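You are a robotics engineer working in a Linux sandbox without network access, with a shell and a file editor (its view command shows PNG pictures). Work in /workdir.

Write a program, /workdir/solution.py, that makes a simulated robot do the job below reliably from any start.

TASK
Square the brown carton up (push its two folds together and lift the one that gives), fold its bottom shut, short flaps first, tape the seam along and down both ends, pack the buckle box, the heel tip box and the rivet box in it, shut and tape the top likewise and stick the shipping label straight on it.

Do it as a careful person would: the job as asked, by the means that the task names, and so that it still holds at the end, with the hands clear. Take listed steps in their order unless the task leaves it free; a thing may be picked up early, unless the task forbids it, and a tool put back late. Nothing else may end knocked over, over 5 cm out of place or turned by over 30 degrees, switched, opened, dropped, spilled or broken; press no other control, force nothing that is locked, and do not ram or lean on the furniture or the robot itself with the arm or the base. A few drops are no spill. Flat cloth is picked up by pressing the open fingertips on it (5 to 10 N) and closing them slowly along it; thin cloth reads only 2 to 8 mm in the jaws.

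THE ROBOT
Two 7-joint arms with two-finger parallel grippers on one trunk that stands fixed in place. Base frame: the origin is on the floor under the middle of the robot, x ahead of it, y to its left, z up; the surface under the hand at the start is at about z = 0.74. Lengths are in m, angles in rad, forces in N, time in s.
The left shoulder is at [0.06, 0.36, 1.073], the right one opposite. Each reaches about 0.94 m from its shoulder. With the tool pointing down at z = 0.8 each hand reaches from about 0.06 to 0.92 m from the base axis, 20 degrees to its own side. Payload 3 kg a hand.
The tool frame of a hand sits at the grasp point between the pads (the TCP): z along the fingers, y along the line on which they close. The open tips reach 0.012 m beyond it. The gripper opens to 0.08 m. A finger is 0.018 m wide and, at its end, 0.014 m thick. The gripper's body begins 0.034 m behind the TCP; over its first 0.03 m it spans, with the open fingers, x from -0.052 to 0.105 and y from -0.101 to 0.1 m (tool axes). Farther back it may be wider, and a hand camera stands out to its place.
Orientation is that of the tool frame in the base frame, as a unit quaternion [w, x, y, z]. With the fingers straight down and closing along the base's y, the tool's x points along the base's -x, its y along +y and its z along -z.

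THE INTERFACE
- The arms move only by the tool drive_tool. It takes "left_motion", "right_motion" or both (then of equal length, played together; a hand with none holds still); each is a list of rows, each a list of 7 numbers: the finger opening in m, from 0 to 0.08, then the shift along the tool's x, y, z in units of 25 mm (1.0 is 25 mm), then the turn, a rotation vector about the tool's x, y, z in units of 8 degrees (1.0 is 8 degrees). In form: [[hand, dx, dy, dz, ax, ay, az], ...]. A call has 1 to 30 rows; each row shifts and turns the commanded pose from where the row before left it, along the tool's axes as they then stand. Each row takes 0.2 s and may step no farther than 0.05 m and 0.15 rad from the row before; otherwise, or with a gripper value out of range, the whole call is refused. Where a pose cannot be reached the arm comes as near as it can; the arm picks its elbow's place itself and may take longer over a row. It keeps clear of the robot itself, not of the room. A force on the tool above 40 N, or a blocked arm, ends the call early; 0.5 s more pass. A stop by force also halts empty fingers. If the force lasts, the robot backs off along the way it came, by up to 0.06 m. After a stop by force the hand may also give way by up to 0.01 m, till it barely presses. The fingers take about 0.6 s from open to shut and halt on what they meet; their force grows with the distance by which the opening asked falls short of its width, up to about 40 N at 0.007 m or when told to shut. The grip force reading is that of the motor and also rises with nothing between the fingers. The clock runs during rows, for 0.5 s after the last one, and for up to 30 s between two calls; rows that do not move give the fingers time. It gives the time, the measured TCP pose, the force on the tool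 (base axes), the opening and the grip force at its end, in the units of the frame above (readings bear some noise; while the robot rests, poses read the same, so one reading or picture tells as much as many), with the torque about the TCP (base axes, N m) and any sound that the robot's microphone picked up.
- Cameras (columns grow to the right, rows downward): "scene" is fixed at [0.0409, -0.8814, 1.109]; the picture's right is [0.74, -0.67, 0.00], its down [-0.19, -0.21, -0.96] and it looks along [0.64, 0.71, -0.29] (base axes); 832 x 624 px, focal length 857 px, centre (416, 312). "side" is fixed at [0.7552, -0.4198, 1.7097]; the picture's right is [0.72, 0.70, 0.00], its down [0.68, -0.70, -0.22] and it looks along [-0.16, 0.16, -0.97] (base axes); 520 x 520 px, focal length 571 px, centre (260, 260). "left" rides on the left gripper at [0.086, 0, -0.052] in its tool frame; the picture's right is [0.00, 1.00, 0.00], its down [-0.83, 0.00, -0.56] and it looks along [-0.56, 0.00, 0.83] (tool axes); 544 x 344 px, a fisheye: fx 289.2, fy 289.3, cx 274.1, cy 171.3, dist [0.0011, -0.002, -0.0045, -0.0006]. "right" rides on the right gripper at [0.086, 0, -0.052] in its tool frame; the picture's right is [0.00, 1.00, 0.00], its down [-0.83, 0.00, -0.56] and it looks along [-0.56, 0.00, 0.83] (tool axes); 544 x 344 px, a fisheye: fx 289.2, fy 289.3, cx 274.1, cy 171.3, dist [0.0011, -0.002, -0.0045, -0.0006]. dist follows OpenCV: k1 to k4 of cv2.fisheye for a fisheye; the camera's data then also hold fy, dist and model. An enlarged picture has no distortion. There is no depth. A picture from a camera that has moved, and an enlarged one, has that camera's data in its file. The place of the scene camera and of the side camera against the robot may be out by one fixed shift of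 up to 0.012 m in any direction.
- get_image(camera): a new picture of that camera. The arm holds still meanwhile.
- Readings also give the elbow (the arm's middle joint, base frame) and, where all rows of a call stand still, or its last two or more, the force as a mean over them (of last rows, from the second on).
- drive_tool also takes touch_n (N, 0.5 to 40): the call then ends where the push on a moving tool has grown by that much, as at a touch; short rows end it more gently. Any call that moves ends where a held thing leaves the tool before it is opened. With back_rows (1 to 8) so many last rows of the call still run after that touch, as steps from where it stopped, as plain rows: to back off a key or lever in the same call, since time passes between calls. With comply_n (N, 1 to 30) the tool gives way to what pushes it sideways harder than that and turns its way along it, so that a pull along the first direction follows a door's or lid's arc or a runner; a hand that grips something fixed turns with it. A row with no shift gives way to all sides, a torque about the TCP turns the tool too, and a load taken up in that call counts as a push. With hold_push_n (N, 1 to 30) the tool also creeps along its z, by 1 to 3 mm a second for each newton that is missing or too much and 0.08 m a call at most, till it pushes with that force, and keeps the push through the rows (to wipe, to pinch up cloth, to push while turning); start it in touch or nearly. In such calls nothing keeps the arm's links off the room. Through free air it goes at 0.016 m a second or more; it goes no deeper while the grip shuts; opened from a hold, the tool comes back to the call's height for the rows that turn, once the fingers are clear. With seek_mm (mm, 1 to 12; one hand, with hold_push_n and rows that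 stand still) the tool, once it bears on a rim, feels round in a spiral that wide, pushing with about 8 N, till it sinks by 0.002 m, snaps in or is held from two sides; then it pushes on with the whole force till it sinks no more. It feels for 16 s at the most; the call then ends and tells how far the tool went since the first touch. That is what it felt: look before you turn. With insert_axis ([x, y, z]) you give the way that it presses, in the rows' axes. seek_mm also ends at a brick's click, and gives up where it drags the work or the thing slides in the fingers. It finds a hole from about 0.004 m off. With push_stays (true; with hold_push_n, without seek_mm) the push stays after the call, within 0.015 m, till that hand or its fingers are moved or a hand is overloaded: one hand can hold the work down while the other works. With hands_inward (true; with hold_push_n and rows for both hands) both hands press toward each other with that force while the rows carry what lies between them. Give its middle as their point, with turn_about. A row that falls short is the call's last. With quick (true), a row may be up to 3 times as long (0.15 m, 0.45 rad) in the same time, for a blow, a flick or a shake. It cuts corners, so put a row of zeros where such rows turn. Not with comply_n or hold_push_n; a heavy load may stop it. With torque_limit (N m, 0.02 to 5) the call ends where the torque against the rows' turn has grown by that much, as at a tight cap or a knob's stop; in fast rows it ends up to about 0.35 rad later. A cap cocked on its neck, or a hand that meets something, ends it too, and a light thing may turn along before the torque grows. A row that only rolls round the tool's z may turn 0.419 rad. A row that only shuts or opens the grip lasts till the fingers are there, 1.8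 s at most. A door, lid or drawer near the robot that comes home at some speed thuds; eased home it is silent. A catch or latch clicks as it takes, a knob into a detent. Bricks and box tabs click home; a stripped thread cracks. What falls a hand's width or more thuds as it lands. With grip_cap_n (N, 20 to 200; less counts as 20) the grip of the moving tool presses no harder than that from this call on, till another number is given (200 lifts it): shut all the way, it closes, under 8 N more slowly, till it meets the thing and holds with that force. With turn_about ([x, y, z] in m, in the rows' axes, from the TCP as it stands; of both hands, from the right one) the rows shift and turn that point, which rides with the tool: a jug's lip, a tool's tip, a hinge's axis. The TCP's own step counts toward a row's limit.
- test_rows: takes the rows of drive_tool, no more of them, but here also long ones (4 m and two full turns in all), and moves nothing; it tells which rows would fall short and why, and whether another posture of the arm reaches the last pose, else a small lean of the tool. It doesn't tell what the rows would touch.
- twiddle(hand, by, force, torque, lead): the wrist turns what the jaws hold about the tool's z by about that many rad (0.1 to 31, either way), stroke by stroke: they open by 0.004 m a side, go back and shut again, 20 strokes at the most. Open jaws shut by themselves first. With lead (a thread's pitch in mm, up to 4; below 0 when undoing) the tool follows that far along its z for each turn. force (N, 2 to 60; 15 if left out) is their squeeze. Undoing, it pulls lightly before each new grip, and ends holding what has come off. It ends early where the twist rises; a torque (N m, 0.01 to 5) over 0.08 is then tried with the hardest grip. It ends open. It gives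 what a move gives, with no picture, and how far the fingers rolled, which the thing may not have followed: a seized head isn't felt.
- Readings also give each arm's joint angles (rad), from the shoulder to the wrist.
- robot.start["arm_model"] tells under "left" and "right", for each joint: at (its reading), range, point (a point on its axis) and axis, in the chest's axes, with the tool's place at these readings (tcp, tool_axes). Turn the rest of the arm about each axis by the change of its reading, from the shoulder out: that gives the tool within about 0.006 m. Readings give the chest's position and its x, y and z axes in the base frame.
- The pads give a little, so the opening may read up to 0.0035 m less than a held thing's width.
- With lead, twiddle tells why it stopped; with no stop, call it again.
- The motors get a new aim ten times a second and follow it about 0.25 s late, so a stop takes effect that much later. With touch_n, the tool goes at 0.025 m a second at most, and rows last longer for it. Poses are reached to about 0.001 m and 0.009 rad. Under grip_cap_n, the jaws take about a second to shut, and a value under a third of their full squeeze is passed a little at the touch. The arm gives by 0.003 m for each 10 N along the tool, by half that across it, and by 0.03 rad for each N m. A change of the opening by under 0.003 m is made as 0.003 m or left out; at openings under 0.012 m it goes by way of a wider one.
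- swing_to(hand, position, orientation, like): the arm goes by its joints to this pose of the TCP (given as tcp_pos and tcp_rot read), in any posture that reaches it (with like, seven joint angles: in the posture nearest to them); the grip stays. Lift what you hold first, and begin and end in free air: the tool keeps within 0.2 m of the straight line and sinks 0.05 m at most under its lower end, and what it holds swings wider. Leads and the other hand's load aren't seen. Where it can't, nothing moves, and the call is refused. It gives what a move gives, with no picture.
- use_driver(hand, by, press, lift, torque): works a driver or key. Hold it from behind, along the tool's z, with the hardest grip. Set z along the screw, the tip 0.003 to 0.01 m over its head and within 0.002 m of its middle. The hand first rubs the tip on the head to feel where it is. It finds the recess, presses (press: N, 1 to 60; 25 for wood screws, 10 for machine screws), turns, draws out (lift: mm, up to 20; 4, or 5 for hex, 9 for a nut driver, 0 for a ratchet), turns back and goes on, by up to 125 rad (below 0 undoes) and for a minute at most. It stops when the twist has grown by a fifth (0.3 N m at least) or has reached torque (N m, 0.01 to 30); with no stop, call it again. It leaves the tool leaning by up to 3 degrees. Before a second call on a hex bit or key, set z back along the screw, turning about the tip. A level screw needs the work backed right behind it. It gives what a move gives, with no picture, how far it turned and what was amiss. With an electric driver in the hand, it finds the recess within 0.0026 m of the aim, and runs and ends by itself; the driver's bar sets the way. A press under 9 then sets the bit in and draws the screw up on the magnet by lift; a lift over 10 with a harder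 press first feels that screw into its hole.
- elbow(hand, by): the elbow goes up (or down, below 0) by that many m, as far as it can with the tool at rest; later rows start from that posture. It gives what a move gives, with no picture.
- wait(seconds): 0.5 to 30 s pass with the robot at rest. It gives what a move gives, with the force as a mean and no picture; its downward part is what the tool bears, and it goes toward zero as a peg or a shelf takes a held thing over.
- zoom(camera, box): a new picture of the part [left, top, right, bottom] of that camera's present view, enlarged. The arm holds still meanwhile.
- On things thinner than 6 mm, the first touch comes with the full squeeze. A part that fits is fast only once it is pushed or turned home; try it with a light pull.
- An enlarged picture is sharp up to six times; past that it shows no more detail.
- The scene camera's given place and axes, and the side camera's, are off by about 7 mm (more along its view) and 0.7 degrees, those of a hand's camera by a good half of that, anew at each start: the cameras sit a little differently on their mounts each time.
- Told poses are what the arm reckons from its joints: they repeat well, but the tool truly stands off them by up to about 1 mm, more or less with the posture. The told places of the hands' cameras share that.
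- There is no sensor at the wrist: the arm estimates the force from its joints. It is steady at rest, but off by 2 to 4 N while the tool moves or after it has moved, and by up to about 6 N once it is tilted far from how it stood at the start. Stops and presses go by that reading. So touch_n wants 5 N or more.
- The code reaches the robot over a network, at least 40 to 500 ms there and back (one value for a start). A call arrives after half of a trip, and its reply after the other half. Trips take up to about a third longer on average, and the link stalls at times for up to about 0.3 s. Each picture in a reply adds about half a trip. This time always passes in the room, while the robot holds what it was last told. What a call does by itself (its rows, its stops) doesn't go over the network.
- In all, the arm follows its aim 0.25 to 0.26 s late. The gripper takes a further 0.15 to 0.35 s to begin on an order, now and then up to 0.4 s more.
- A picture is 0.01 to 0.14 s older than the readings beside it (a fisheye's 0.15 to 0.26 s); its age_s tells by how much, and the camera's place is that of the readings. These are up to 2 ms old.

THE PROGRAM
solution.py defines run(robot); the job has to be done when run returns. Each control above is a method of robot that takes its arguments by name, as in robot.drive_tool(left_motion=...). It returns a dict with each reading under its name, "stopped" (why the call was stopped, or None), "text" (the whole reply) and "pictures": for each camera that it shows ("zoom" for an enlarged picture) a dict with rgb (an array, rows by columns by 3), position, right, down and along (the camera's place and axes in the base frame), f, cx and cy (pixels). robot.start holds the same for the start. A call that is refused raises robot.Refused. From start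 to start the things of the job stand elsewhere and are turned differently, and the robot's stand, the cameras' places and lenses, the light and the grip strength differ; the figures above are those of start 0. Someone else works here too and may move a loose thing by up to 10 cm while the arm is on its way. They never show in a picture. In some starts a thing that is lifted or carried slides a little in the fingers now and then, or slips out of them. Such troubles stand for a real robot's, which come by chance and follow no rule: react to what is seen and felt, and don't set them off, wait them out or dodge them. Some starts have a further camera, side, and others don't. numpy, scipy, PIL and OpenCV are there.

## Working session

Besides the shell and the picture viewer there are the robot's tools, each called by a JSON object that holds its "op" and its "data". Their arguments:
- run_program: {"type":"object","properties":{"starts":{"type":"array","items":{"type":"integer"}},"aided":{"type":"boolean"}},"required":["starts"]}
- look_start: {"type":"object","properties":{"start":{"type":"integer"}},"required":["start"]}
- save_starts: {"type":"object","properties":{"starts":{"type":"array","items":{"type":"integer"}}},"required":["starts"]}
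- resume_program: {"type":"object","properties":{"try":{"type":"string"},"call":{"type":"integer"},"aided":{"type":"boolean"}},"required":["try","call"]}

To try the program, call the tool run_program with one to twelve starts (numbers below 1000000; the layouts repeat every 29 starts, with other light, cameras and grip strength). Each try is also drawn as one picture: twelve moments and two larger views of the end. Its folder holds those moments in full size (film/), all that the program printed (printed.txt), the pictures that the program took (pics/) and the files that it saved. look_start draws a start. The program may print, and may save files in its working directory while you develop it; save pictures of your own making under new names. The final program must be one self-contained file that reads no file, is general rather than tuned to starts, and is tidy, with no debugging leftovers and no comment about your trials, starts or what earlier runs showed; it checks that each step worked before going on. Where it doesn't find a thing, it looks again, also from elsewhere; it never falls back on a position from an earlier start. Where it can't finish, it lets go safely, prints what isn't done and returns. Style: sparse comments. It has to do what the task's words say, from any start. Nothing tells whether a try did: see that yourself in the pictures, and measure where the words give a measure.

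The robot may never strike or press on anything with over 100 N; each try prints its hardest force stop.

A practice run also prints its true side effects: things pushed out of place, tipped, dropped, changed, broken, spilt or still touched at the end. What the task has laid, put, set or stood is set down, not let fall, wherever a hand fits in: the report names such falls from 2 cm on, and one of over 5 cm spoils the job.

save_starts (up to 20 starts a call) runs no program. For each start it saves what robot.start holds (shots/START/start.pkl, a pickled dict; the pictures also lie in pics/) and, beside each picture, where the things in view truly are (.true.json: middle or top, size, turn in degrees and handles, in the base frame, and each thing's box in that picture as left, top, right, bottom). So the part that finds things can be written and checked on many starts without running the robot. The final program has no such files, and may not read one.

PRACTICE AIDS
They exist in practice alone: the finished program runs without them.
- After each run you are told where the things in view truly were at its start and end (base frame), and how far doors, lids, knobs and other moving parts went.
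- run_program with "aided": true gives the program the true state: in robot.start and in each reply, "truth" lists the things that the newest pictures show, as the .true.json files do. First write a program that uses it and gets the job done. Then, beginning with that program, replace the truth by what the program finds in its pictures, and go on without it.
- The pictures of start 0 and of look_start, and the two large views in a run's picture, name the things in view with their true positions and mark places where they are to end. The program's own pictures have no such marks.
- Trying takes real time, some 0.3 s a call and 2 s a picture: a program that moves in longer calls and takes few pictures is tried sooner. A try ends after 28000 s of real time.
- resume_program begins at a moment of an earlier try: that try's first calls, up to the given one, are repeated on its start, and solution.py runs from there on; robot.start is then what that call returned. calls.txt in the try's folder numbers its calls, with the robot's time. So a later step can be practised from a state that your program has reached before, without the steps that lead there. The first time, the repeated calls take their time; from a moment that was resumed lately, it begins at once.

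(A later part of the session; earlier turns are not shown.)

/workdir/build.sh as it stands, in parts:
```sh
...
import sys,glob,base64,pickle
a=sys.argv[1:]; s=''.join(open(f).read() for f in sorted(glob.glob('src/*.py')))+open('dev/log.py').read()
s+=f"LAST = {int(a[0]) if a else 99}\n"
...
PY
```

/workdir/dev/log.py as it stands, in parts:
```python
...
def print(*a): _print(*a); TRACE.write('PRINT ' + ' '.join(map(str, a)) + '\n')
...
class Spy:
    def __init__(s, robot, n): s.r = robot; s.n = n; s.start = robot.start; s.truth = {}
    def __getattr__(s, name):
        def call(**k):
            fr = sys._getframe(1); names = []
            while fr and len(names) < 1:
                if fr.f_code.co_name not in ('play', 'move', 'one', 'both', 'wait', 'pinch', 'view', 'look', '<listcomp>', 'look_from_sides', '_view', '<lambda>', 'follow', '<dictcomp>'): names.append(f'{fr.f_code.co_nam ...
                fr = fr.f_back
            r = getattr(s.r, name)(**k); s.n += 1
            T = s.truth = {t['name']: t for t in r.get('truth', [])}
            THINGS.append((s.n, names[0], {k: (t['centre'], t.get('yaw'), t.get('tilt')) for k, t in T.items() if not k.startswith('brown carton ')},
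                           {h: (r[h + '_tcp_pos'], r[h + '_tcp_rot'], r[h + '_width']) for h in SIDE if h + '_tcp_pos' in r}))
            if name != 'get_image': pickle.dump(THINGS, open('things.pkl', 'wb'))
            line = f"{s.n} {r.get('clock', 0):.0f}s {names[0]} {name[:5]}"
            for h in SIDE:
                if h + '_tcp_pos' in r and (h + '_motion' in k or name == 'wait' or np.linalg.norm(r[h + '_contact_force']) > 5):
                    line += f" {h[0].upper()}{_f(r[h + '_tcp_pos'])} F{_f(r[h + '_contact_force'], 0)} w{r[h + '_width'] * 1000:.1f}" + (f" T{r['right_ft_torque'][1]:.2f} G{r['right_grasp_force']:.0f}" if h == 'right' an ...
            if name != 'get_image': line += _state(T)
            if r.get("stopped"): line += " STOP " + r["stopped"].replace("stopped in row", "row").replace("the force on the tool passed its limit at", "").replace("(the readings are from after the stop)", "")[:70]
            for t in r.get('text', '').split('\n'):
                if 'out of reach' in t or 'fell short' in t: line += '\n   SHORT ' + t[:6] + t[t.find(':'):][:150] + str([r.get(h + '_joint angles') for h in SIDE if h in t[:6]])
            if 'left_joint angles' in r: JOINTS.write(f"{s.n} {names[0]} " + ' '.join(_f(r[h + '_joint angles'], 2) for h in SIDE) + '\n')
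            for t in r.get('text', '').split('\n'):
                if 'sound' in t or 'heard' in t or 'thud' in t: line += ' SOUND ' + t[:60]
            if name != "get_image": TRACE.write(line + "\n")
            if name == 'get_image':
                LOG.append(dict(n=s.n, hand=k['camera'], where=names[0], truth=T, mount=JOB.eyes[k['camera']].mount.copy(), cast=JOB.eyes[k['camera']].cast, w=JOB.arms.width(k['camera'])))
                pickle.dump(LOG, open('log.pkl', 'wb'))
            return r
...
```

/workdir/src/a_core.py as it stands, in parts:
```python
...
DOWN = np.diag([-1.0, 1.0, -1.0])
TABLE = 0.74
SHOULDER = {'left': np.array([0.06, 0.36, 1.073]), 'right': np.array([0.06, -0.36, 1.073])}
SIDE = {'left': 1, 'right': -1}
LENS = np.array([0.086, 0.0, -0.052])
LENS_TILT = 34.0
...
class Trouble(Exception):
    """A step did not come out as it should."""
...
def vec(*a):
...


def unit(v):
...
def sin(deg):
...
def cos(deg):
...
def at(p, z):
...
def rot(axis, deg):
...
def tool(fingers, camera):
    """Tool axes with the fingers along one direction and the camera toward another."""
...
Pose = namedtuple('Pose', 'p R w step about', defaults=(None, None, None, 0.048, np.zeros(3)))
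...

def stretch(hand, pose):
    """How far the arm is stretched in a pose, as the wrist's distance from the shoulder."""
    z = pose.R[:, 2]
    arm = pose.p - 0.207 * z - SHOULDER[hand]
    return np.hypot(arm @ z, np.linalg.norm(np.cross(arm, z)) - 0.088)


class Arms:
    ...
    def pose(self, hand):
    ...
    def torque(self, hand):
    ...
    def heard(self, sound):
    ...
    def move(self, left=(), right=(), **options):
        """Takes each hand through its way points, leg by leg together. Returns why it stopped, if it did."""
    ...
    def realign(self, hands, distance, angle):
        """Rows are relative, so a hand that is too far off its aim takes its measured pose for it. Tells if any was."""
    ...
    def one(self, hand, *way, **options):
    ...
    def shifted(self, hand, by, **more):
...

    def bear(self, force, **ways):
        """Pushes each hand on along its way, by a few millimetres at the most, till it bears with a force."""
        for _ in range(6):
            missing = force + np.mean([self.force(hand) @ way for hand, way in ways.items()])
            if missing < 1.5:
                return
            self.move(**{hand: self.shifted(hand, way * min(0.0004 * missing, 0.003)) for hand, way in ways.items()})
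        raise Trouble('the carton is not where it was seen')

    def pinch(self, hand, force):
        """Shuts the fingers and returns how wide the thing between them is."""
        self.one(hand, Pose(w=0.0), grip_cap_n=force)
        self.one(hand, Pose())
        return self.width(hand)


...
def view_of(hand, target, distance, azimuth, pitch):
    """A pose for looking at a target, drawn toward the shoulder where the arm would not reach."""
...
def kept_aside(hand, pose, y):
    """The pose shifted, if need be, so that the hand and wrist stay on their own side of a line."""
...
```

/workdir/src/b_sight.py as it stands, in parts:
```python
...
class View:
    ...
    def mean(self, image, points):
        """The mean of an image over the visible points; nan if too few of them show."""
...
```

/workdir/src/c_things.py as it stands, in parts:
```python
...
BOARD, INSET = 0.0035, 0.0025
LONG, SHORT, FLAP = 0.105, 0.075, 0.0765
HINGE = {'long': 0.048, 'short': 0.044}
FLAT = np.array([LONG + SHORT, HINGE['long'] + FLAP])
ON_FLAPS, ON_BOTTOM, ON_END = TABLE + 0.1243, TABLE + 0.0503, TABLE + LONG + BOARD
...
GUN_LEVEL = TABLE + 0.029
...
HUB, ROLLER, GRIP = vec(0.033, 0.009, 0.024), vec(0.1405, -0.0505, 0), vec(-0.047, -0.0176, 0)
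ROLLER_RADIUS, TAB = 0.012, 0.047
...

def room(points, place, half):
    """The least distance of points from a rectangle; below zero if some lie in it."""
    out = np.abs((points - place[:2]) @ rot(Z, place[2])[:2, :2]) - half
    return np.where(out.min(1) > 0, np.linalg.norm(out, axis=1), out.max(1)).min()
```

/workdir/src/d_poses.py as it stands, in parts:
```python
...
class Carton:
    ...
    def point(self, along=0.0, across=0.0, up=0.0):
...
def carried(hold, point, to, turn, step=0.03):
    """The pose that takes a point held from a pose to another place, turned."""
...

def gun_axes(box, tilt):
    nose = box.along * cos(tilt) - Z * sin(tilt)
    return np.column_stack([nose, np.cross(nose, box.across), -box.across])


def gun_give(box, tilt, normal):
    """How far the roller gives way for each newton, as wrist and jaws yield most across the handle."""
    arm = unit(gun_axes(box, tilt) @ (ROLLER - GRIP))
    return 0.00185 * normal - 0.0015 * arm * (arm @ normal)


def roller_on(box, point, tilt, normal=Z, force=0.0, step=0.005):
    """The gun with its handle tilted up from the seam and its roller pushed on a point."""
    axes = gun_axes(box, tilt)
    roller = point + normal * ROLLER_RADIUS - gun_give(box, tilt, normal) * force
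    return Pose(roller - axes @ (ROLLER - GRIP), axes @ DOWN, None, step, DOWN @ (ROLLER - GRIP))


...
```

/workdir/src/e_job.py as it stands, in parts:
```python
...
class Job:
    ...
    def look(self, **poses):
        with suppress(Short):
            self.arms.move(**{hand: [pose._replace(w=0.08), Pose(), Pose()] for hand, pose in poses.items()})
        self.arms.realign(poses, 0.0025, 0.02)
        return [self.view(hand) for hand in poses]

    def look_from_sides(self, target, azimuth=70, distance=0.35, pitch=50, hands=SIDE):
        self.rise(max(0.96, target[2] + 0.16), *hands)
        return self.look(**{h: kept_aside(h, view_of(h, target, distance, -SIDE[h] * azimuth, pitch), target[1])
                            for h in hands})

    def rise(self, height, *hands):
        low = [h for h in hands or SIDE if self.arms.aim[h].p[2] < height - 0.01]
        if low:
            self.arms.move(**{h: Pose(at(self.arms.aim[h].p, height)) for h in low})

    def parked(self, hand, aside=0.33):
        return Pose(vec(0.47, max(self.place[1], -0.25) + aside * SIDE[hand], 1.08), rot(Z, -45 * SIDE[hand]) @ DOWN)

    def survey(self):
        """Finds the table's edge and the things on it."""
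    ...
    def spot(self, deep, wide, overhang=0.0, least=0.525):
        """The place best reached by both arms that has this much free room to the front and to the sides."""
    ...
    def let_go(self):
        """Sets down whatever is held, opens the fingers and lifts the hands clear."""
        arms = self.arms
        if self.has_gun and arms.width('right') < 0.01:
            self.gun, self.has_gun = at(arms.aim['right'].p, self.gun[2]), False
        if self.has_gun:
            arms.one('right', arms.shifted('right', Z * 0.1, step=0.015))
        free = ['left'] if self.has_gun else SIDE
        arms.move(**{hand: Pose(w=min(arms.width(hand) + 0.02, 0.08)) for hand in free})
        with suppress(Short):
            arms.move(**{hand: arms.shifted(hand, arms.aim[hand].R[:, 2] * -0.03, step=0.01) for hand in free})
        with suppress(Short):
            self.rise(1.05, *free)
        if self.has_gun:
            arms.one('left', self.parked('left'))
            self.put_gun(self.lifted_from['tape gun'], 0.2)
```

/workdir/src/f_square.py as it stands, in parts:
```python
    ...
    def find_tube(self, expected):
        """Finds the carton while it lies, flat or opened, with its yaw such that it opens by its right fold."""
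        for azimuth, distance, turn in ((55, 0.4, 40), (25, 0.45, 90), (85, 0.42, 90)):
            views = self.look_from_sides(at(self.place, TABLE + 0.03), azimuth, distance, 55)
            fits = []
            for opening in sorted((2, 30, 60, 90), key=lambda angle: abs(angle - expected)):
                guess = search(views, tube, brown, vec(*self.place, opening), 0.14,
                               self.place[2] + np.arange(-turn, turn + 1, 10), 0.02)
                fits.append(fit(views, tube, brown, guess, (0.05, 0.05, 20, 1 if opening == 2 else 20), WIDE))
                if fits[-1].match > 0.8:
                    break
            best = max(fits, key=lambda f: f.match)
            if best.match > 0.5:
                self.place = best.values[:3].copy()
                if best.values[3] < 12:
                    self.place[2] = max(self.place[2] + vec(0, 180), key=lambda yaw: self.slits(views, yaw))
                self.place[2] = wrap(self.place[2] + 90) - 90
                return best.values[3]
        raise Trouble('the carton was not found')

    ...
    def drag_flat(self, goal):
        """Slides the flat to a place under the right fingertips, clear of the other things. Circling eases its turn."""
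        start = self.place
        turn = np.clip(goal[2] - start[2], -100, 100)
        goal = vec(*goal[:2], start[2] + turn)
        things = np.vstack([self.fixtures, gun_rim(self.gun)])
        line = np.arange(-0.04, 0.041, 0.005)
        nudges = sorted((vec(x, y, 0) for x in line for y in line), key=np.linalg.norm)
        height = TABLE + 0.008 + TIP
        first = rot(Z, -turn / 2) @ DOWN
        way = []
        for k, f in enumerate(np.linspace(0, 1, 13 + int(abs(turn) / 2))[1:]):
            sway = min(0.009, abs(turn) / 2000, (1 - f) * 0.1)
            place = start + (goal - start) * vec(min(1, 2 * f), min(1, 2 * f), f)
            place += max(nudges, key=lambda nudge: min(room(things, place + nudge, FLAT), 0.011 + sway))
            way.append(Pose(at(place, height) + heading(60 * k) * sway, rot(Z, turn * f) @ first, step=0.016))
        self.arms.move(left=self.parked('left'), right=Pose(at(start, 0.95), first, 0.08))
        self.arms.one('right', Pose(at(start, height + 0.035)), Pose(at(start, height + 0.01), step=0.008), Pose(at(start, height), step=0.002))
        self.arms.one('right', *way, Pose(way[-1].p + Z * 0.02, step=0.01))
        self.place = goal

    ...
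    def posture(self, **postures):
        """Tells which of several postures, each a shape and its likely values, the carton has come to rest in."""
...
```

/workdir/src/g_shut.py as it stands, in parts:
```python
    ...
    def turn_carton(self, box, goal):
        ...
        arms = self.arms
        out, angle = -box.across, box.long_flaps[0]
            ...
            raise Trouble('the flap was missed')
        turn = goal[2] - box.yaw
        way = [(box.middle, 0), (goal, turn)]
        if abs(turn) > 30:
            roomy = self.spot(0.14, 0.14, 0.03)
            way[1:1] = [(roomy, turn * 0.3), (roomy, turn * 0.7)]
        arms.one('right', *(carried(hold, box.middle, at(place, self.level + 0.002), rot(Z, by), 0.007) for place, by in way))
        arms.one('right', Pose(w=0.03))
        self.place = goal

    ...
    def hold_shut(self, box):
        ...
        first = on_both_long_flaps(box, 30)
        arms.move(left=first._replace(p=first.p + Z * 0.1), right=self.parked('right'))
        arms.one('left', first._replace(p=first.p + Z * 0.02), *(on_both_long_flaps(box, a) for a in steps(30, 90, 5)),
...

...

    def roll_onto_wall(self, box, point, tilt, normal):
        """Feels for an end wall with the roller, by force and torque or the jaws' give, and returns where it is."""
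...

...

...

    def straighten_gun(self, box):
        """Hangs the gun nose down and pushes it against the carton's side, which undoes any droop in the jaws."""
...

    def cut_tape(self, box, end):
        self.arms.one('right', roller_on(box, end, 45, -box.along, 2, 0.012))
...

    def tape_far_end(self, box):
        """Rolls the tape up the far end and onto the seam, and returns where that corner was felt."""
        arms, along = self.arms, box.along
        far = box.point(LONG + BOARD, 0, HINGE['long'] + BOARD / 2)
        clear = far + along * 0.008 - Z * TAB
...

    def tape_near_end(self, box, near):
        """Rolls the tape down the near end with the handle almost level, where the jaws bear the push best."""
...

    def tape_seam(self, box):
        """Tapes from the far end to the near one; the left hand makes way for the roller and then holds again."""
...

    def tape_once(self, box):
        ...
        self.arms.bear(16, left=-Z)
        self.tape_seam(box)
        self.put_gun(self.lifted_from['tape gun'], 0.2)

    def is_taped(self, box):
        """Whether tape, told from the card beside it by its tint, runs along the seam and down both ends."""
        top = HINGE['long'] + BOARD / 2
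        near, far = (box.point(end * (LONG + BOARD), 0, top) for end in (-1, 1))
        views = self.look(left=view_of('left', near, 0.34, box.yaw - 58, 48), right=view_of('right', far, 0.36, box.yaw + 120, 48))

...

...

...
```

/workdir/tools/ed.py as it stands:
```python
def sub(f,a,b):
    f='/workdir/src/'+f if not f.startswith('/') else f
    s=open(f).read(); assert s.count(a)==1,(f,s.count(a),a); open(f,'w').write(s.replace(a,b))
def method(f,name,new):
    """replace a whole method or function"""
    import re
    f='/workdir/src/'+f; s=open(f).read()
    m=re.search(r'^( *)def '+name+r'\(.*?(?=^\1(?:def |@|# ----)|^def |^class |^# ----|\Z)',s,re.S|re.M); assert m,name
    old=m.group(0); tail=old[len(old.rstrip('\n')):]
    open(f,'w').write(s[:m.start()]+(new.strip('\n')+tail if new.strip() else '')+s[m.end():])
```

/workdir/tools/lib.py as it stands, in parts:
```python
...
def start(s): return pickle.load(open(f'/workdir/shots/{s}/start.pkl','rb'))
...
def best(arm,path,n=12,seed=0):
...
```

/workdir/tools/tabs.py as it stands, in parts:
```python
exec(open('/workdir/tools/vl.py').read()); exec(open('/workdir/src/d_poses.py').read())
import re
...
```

```bash
cd /workdir && cp -r src /tmp/src_069 && python3 - <<'E'
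exec(open('tools/ed.py').read())
for n in ('gun_axes','gun_give','roller_on'): method('d_poses.py',n,'')
for n in ('roller','roll_onto_wall','straighten_gun','cut_tape','tape_far_end','tape_near_end','tape_seam'): method('g_shut.py',n,'')
open('src/d_tape.py','w').write('''
# ---------------------------------------------------------------- one pass of tape

class Taping:
    """The right hand takes the tape gun over the carton, from the far end to the near one, while the left holds it."""

    def __init__(self, arms, box):
        self.arms, self.box = arms, box
        self.along, self.across = box.along, box.across
        self.lever = ROLLER - GRIP

    def axes(self, tilt):
        nose = self.along * cos(tilt) - Z * sin(tilt)
        return np.column_stack([nose, np.cross(nose, self.across), -self.across])

    def give(self, tilt, normal):
        """How far the roller gives way for each newton, as wrist and jaws yield most across the handle."""
        lever = unit(self.axes(tilt) @ self.lever)
        return 0.00185 * normal - 0.0015 * lever * (lever @ normal)

    def on(self, point, tilt, normal=Z, force=0.0, step=0.005):
        """The gun with its handle tilted up from the seam and its roller pushed on a point."""
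        axes = self.axes(tilt)
        roller = point + normal * ROLLER_RADIUS - self.give(tilt, normal) * force
        return Pose(roller - axes @ self.lever, axes @ DOWN, None, step, DOWN @ self.lever)

    def go(self, *way):
        self.arms.one('right', *way)

    def roller(self):
        p, R = self.arms.pose('right')
        return p + R @ DOWN @ self.lever

    def feel(self, point, tilt, normal, least=3):
        """Feels for a face with the roller, by force and torque or the jaws' give, and returns where it is."""
        arms = self.arms

        def load():
            return np.concatenate([arms.force('right'), arms.torque('right') / 0.06])

        self.go(self.on(point + normal * 0.0045, tilt, normal, step=0.003), *STILL)
        free, width = load(), arms.width('right')
        newton = np.concatenate([normal, np.cross(self.roller() - arms.pose('right')[0], normal) / 0.06])
        for depth in np.arange(-0.002, 0.022, 0.0015):
            self.go(self.on(point - normal * depth, tilt, normal, step=0.003), *STILL)
            push = (load() - free) @ newton / (newton @ newton)
            if push > least or arms.width('right') > width + 0.0004:
                return point - normal * (depth - max(push, least) * self.give(tilt, normal) @ normal)
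        raise Trouble('the roller did not meet the carton')

    def straighten(self):
        """Hangs the gun nose down and pushes it against the carton's side, which undoes any droop in the jaws."""
        side = self.box.point(0.075, TABLE - GUN_LEVEL - SHORT - BOARD, 0.03)
        way = ((0.11, 0.04, 0.03), (0.1, 0, 0.03), (0.01, 0, 0.015), (-0.003, 0, 0.004), (-0.003, 0, 0.004),
               (0.01, 0, 0.01))
        self.go(Pose(at(self.arms.aim['right'].p, 0.96), step=0.02),
                *(self.on(side - self.across * gap + Z * up, 92, self.along, step=step) for gap, up, step in way))

    def far_end(self):
        """Rolls the tape up the far end and comes down on the seam. Returns where that corner was felt."""
        along = self.along
        far = self.box.point(LONG + BOARD, 0, TOP)
        clear = far + along * 0.008 - Z * TAB
        self.go(self.on(far + along * 0.02 - self.across * 0.12 - Z * 0.02, 92, along, step=0.02),
                self.on(clear + along * 0.012, 92, along, step=0.02), self.on(clear, 92, along, step=0.004), *STILL)
        sag = clear + along * ROLLER_RADIUS - self.roller()
        far = self.feel(far + sag - Z * TAB, 92, along) + Z * TAB
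        first = far - along * 0.005
        self.go(self.on(far - Z * TAB, 92, along, 5.8, 0.002), self.on(far, 92, along, 5.8),
                self.on(far + Z * 0.003, 92, unit(along + Z)), self.on(first + Z * 0.01, 84))
        self.lever = self.lever + X * (self.feel(first + Z * 0.003, 84, Z, 5)[2] - far[2])
        self.go(self.on(first, 84, Z, 9, 0.002), self.on(far - along * 0.065, 100, Z, 8))
        if self.arms.force('right') @ along > 8 or self.arms.width('right') > 0.025:
            raise Trouble('the roller is caught')
        return far

    def near_end(self, near):
        """Rolls the tape down the near end with the handle almost level, where the jaws bear the push best."""
        out = -self.along
        first = near - Z * 0.006
        self.go(self.on(near, 42, Z, 6.5), self.on(near, 42, unit(Z + out), 1), self.on(near + out * 0.003, 42, out),
                self.on(first + out * 0.007, 8, out, step=0.012))
        first = self.feel(first, 8, out)
        end = at(first, near[2] - TAB)
        self.go(self.on(first, 8, out, 7, 0.002), self.on(end + Z * 0.003, 8, out, 10, 0.004))
        return end

    def cut(self, end):
        self.go(self.on(end, 45, -self.along, 2, 0.012))
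        for force in np.arange(4, 11, 1.5):
            self.go(self.on(end, 58, -self.along, force, 0.004), Pose())
            if self.arms.heard('snap'):
                return

    def run(self):
        arms, along, across = self.arms, self.along, self.across
        self.straighten()
        far = self.far_end()
        near = far - along * 2 * (LONG + BOARD)
        arms.one('left', arms.shifted('left', Z * 0.03, step=0.01), arms.shifted('left', Z * 0.08 + across * 0.2))
        self.go(self.on(near + along * 0.09, 75, Z, 8), self.on(near + along * 0.022, 42, Z, 6.5))
        press = Pose(self.box.point(0.01, 0.045, TOP + 0.01), tool(-Z * cos(20) - across * sin(20), -along), 0.0)
        arms.one('left', press._replace(p=press.p + Z * 0.05 + across * 0.12), Pose(press.p + Z * 0.018),
                 press._replace(step=0.004))
        arms.bear(20, left=-Z)
        end = self.near_end(near)
        self.cut(end)
        self.go(self.on(end - along * 0.022, 58, -along, step=0.008),
                self.on(end - along * 0.022 + Z * 0.015 - across * 0.15, 58, -along, step=0.02))
        arms.one('left', arms.shifted('left', Z * 0.03, step=0.01), arms.shifted('left', Z * 0.11 + across * 0.12))
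        self.go(self.on(far - along * 0.16 + Z * 0.02 - across * 0.25, 62, step=0.025))


''')
sub('g_shut.py','''        self.tape_seam(box)
''','''        Taping(self.arms, box).run()
        self.flaps = (90, 90)
''')
sub('c_things.py',"FLAT = np.array(","TOP = HINGE['long'] + BOARD / 2\nFLAT = np.array(")
import re
for f in ('g_shut.py','h_pack.py'):
    s=open('src/'+f).read()
    s=s.replace("        top = HINGE['long'] + BOARD / 2\n","").replace("HINGE['long'] + BOARD / 2","TOP").replace(", 0, top)",", 0, TOP)")
    open('src/'+f,'w').write(s)
sub('a_core.py',"\n\n\ndef stretch(","\nSTILL = [Pose()] * 3\n\n\ndef stretch(")
method('a_core.py','bear','''
    def bear(self, force, **ways):
        """Pushes each hand on along its way, by two centimetres at the most, till it bears with a force."""
        gone = 0
        while (missing := force + np.mean([self.force(hand) @ way for hand, way in ways.items()])) > 1.5:
            if gone > 0.02:
                raise Trouble('the carton is not where it was seen')
            by = np.clip(0.0005 * missing, 0.0012, 0.004)
            self.move(**{hand: self.shifted(hand, way * by) for hand, way in ways.items()})
            gone += by
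''')
sub('a_core.py','''    def pinch(self''','''    def raise_elbow(self, hand):
        """Brings an elbow that has drifted sideways back up, so that each step begins from a like posture."""
        p, R = self.pose(hand)
        plane = np.cross(p - 0.207 * R[:, 2] - SHOULDER[hand], self.reply[hand + '_elbow'] - SHOULDER[hand])
        if abs(unit(plane)[2]) > 0.3:
            with suppress(self.robot.Refused):
                self.reply = self.robot.elbow(hand=hand, by=0.3)

    def unwind(self, hand, pose):
        """If an arm has run into the end of a joint, swings it to a pose in its usual posture. Tells if it did."""
        ends = np.array(self.robot.start['arm_model'][hand]['range'])
        if np.abs(ends.T - self.reply[hand + '_joint angles']).min() > 0.05:
            return False
        x, y, z, w = Rotation.from_matrix(pose.R).as_quat()
        self.reply = self.robot.swing_to(hand=hand, position=pose.p.tolist(), orientation=[w, x, y, z], like=USUAL[hand])
        self.realign(SIDE, 0.0025, 0.02)
        return True

    def pinch(self''')
sub('a_core.py',"LENS = np.array","USUAL = {'left': [0.6, 0.0, 0.1, 1.9, 0.0, 1.2, -0.1], 'right': [-0.1, 0.0, -0.1, 2.2, 0.0, 1.0, 0.1]}\nLENS = np.array")
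E
grep -n "^class Short" -B3 -A3 src/a_core.py | head -5; grep -n "HINGE\['long'\] + BOARD" src/*.py; grep -h "parked\|let_go:890\|filled:1436\|hold_shut:1269" runs/069_start{3,10}/joints.txt | head -6; python3 --version
```

```text
23-    """A step did not come out as it should."""
24-
25-
26:class Short(Trouble):
27-    """An arm has not reached its pose."""
src/c_things.py:6:TOP = HINGE['long'] + BOARD / 2
120 hold_shut:1269 (0.64 0.64 0.38 1.16 -0.23 1.38 1.16) (-0.11 -0.33 -0.26 2.39 -0.09 1.07 -1.10)
198 filled:1436 (-1.62 0.25 2.27 2.22 -0.21 1.09 -0.02) (0.05 -0.37 -0.21 2.53 0.03 0.96 -1.40)
222 filled:1436 (-1.41 0.35 2.09 2.22 -0.34 1.11 0.07) (0.02 -0.36 -0.16 2.54 0.05 0.94 -1.39)
244 filled:1436 (-0.56 -0.36 1.07 2.22 0.36 1.12 -0.46) (-0.02 -0.36 -0.14 2.53 0.07 0.95 -1.42)
266 filled:1436 (-0.51 -0.33 1.03 2.22 0.32 1.11 -0.43) (-0.22 -0.36 0.04 2.53 0.15 0.95 -1.49)
312 hold_shut:1269 (0.41 0.77 0.72 1.28 -0.50 1.27 1.30) (-0.31 -0.33 -0.07 2.39 -0.02 1.07 -1.15)
Python 3.13.15
```

```bash
cd /workdir && python3 - <<'E'
exec(open('tools/ed.py').read())
sub('d_tape.py','''        self.go(self.on(far + along * 0.02 - self.across * 0.12 - Z * 0.02, 92, along, step=0.02),
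                self.on(clear + along * 0.012, 92, along, step=0.02), self.on(clear, 92, along, step=0.004), *STILL)
''','''        self.go(self.on(far + along * 0.012 - self.across * 0.113 - Z * 0.02, 92, along, step=0.02),
                self.on(clear + along * 0.008, 92, along, step=0.02), self.on(clear, 92, along, step=0.004), *STILL)
''')
sub('d_tape.py','point + normal * 0.0045','point + normal * 0.006')
sub('d_tape.py','first + Z * 0.01, 84','first + Z * 0.012, 84')
sub('d_tape.py','first + out * 0.007, 8','first + out * 0.008, 8')
method('a_core.py','unwind','''
    def is_wound_up(self, hand):
        ends = np.transpose(self.robot.start['arm_model'][hand]['range'])
        return np.abs(ends - self.reply[hand + '_joint angles']).min() < 0.05

    def swing(self, hand, pose):
        """Takes an arm by its joints to a pose, in its usual posture."""
        x, y, z, w = Rotation.from_matrix(pose.R).as_quat().tolist()
        with suppress(self.robot.Refused):
            self.reply = self.robot.swing_to(hand=hand, position=pose.p.tolist(), orientation=[w, x, y, z], like=USUAL[hand])
''')
method('e_job.py','look_from_sides','''
    def look_from_sides(self, target, azimuth=70, distance=0.35, pitch=50, hands=SIDE):
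        """Views of a place from the left and the right. The arms are brought to their usual postures meanwhile."""
        self.rise(max(0.96, target[2] + 0.16), *hands)
        views = self.look(**{h: kept_aside(h, view_of(h, target, distance, -SIDE[h] * azimuth, pitch), target[1])
                             for h in hands})
        for hand in hands:
            if self.arms.is_wound_up(hand):
                self.rise(1.18, hand)
                self.arms.swing(hand, self.parked(hand, height=1.18))
            self.arms.raise_elbow(hand)
            self.arms.realign([hand], 0.0025, 0.02)
        return views
''')
method('e_job.py','rise','''
    def rise(self, height, *hands):
        low = [h for h in hands or SIDE if self.arms.aim[h].p[2] < height - 0.01]
        if low:
            with suppress(Short):
                self.arms.move(**{h: Pose(at(self.arms.aim[h].p, height)) for h in low})
''')
method('e_job.py','parked','''
    def parked(self, hand, aside=0.33, height=1.08):
        return Pose(vec(0.47, max(self.place[1], -0.25) + aside * SIDE[hand], height), rot(Z, -45 * SIDE[hand]) @ DOWN)
''')
sub('e_job.py','''        with suppress(Short):
            self.rise(1.05, *free)
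''','''        self.rise(1.05, *free)
''')
sub('c_things.py','''def room(''','''def cleared(things, place, half, margin):
    """The place nearest to a given one at which a rectangle keeps a margin from things."""
    line = np.arange(-0.05, 0.051, 0.005)
    nudges = sorted((vec(x, y, 0) for x in line for y in line), key=np.linalg.norm)
    return place + max(nudges, key=lambda nudge: min(room(things, place + nudge, half), margin))


def room(''')
sub('f_square.py','''        line = np.arange(-0.04, 0.041, 0.005)
        nudges = sorted((vec(x, y, 0) for x in line for y in line), key=np.linalg.norm)
''','')
sub('f_square.py','''            place = start + (goal - start) * vec(min(1, 2 * f), min(1, 2 * f), f)
            place += max(nudges, key=lambda nudge: min(room(things, place + nudge, FLAT), 0.011 + sway))
''','''            place = cleared(things, start + (goal - start) * vec(min(1, 2 * f), min(1, 2 * f), f), FLAT, 0.011 + sway)
''')
sub('g_shut.py','''        turn = goal[2] - box.yaw
        way = [(box.middle, 0), (goal, turn)]
        if abs(turn) > 30:
            roomy = self.spot(0.14, 0.14, 0.03)
            way[1:1] = [(roomy, turn * 0.3), (roomy, turn * 0.7)]
        arms.one('right', *(carried(hold, box.middle, at(place, self.level + 0.002), rot(Z, by), 0.007) for place, by in way))
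''','''        start = at(box.middle, box.yaw)
        between = np.linspace(start, goal, 3 + int(abs(goal[2] - box.yaw) / 12))[1:-1]
        way = [start, *(cleared(self.fixtures, place, (LONG, SHORT), 0.02) for place in between), goal]
        arms.one('right', *(carried(hold, box.middle, at(place, self.level + 0.002), rot(Z, place[2] - box.yaw), 0.007)
                            for place in way))
''')
sub('g_shut.py','first._replace(p=first.p + Z * 0.1), right','first._replace(p=first.p + Z * 0.05), right')
s=open('dev/log.py').read()
s=s.replace("s.start = robot.start; s.truth = {}","""s.start = dict(robot.start); s.truth = {}; s.Refused = robot.Refused; s.start.setdefault('arm_model', {h: {'range': [[-2.862, 2.862], [-1.728, 1.728], [-2.862, 2.862], [0.105, 3.037], [-2.862, 2.862], [-0.576, 3.124], [-3.648, 2.077]]} for h in SIDE})""")
s=s.replace("'follow', '<dictcomp>')","'follow', '<dictcomp>', 'go')")
s=s.replace("if h + '_tcp_pos' in r and (h + '_motion' in k or","if h + '_tcp_pos' in r and (h + '_motion' in k or k.get('hand') == h or")
open('dev/log.py','w').write(s)
E
./build.sh 10; cat tools/vl.py | head -50; python3 -c "
import pickle
print(pickle.load(open('/workdir/shots/0/start.pkl','rb'))['arm_model']['right']['range'])"
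```

```text
# exec this: final-style sources + helpers for offline vision tests
import glob,json,pickle,sys,os,time
from PIL import Image
for f in sorted(glob.glob('/workdir/src/[a-c]_*.py')): exec(open(f).read())
np.set_printoptions(precision=4, suppress=True, linewidth=200)
sys.path.insert(0,'/workdir/tools')
from mont import mont
def loadpic(f):
    f=f.replace('.png','').replace('.json',''); c=json.load(open(f+'.json'))
    c['rgb']=np.array(Image.open(f+'.png').convert('RGB')); return c
def truth(s):
    T={}
    for f in glob.glob(f'/workdir/shots/{s}/pics/*.true.json'):
        for t in json.load(open(f))['things']: T[t['name']]=t
    return T
def loadlog(d):
    L=pickle.load(open(d+'/log.pkl','rb'))
    for e in L: e['cam']['rgb']=np.array(Image.open(d+'/'+e['file']).convert('RGB'))
    return L
def draw(v,items,tint=None):
    im=v.rgb.copy() if tint is None else np.repeat(tint(v)[...,None]*255,3,2)
    im[~v.seen]*=0.5; im=im.clip(0,255).astype(np.uint8).copy()
    for solids,col in items:
        e,s,n=v.outline(solids,3)
        for u in s:
            if 0<u[0]<FRAME[0] and 0<u[1]<FRAME[1]: im[int(u[1]),int(u[0])]=col
    return im
def flat_truth(T):
    c=T['brown carton']; return vec(*(np.array(c['centre'])+heading(c['yaw'])*0.075)[:2],c['yaw'])
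def runviews(run, where=None):
    d=sorted(glob.glob('/workdir/runs/'+run+'*'))[0]
    L=pickle.load(open(d+'/log.pkl','rb')); P=[f for f in sorted(glob.glob(d+'/pics/*.png')) if '/000_' not in f]
    out=[]; P=P[len(P)-len(L):]
    for e,f in zip(L,P):
        if where and not e['where'].startswith(where): continue
        eye=Eye(); eye.mount=e['mount']; eye.cast=e['cast']
        out.append((e,View(loadpic(f),eye,e['w'])))
    return out
[[-2.86234, 2.86234], [-1.72788, 1.72788], [-2.86234, 2.86234], [0.10472, 3.03687], [-2.86234, 2.86234], [-0.57596, 3.12414], [-3.64774, 2.07694]]
```

```bash
cd /workdir && ./build.sh 10 && grep -c "class Taping" solution.py
```

```text
1
```

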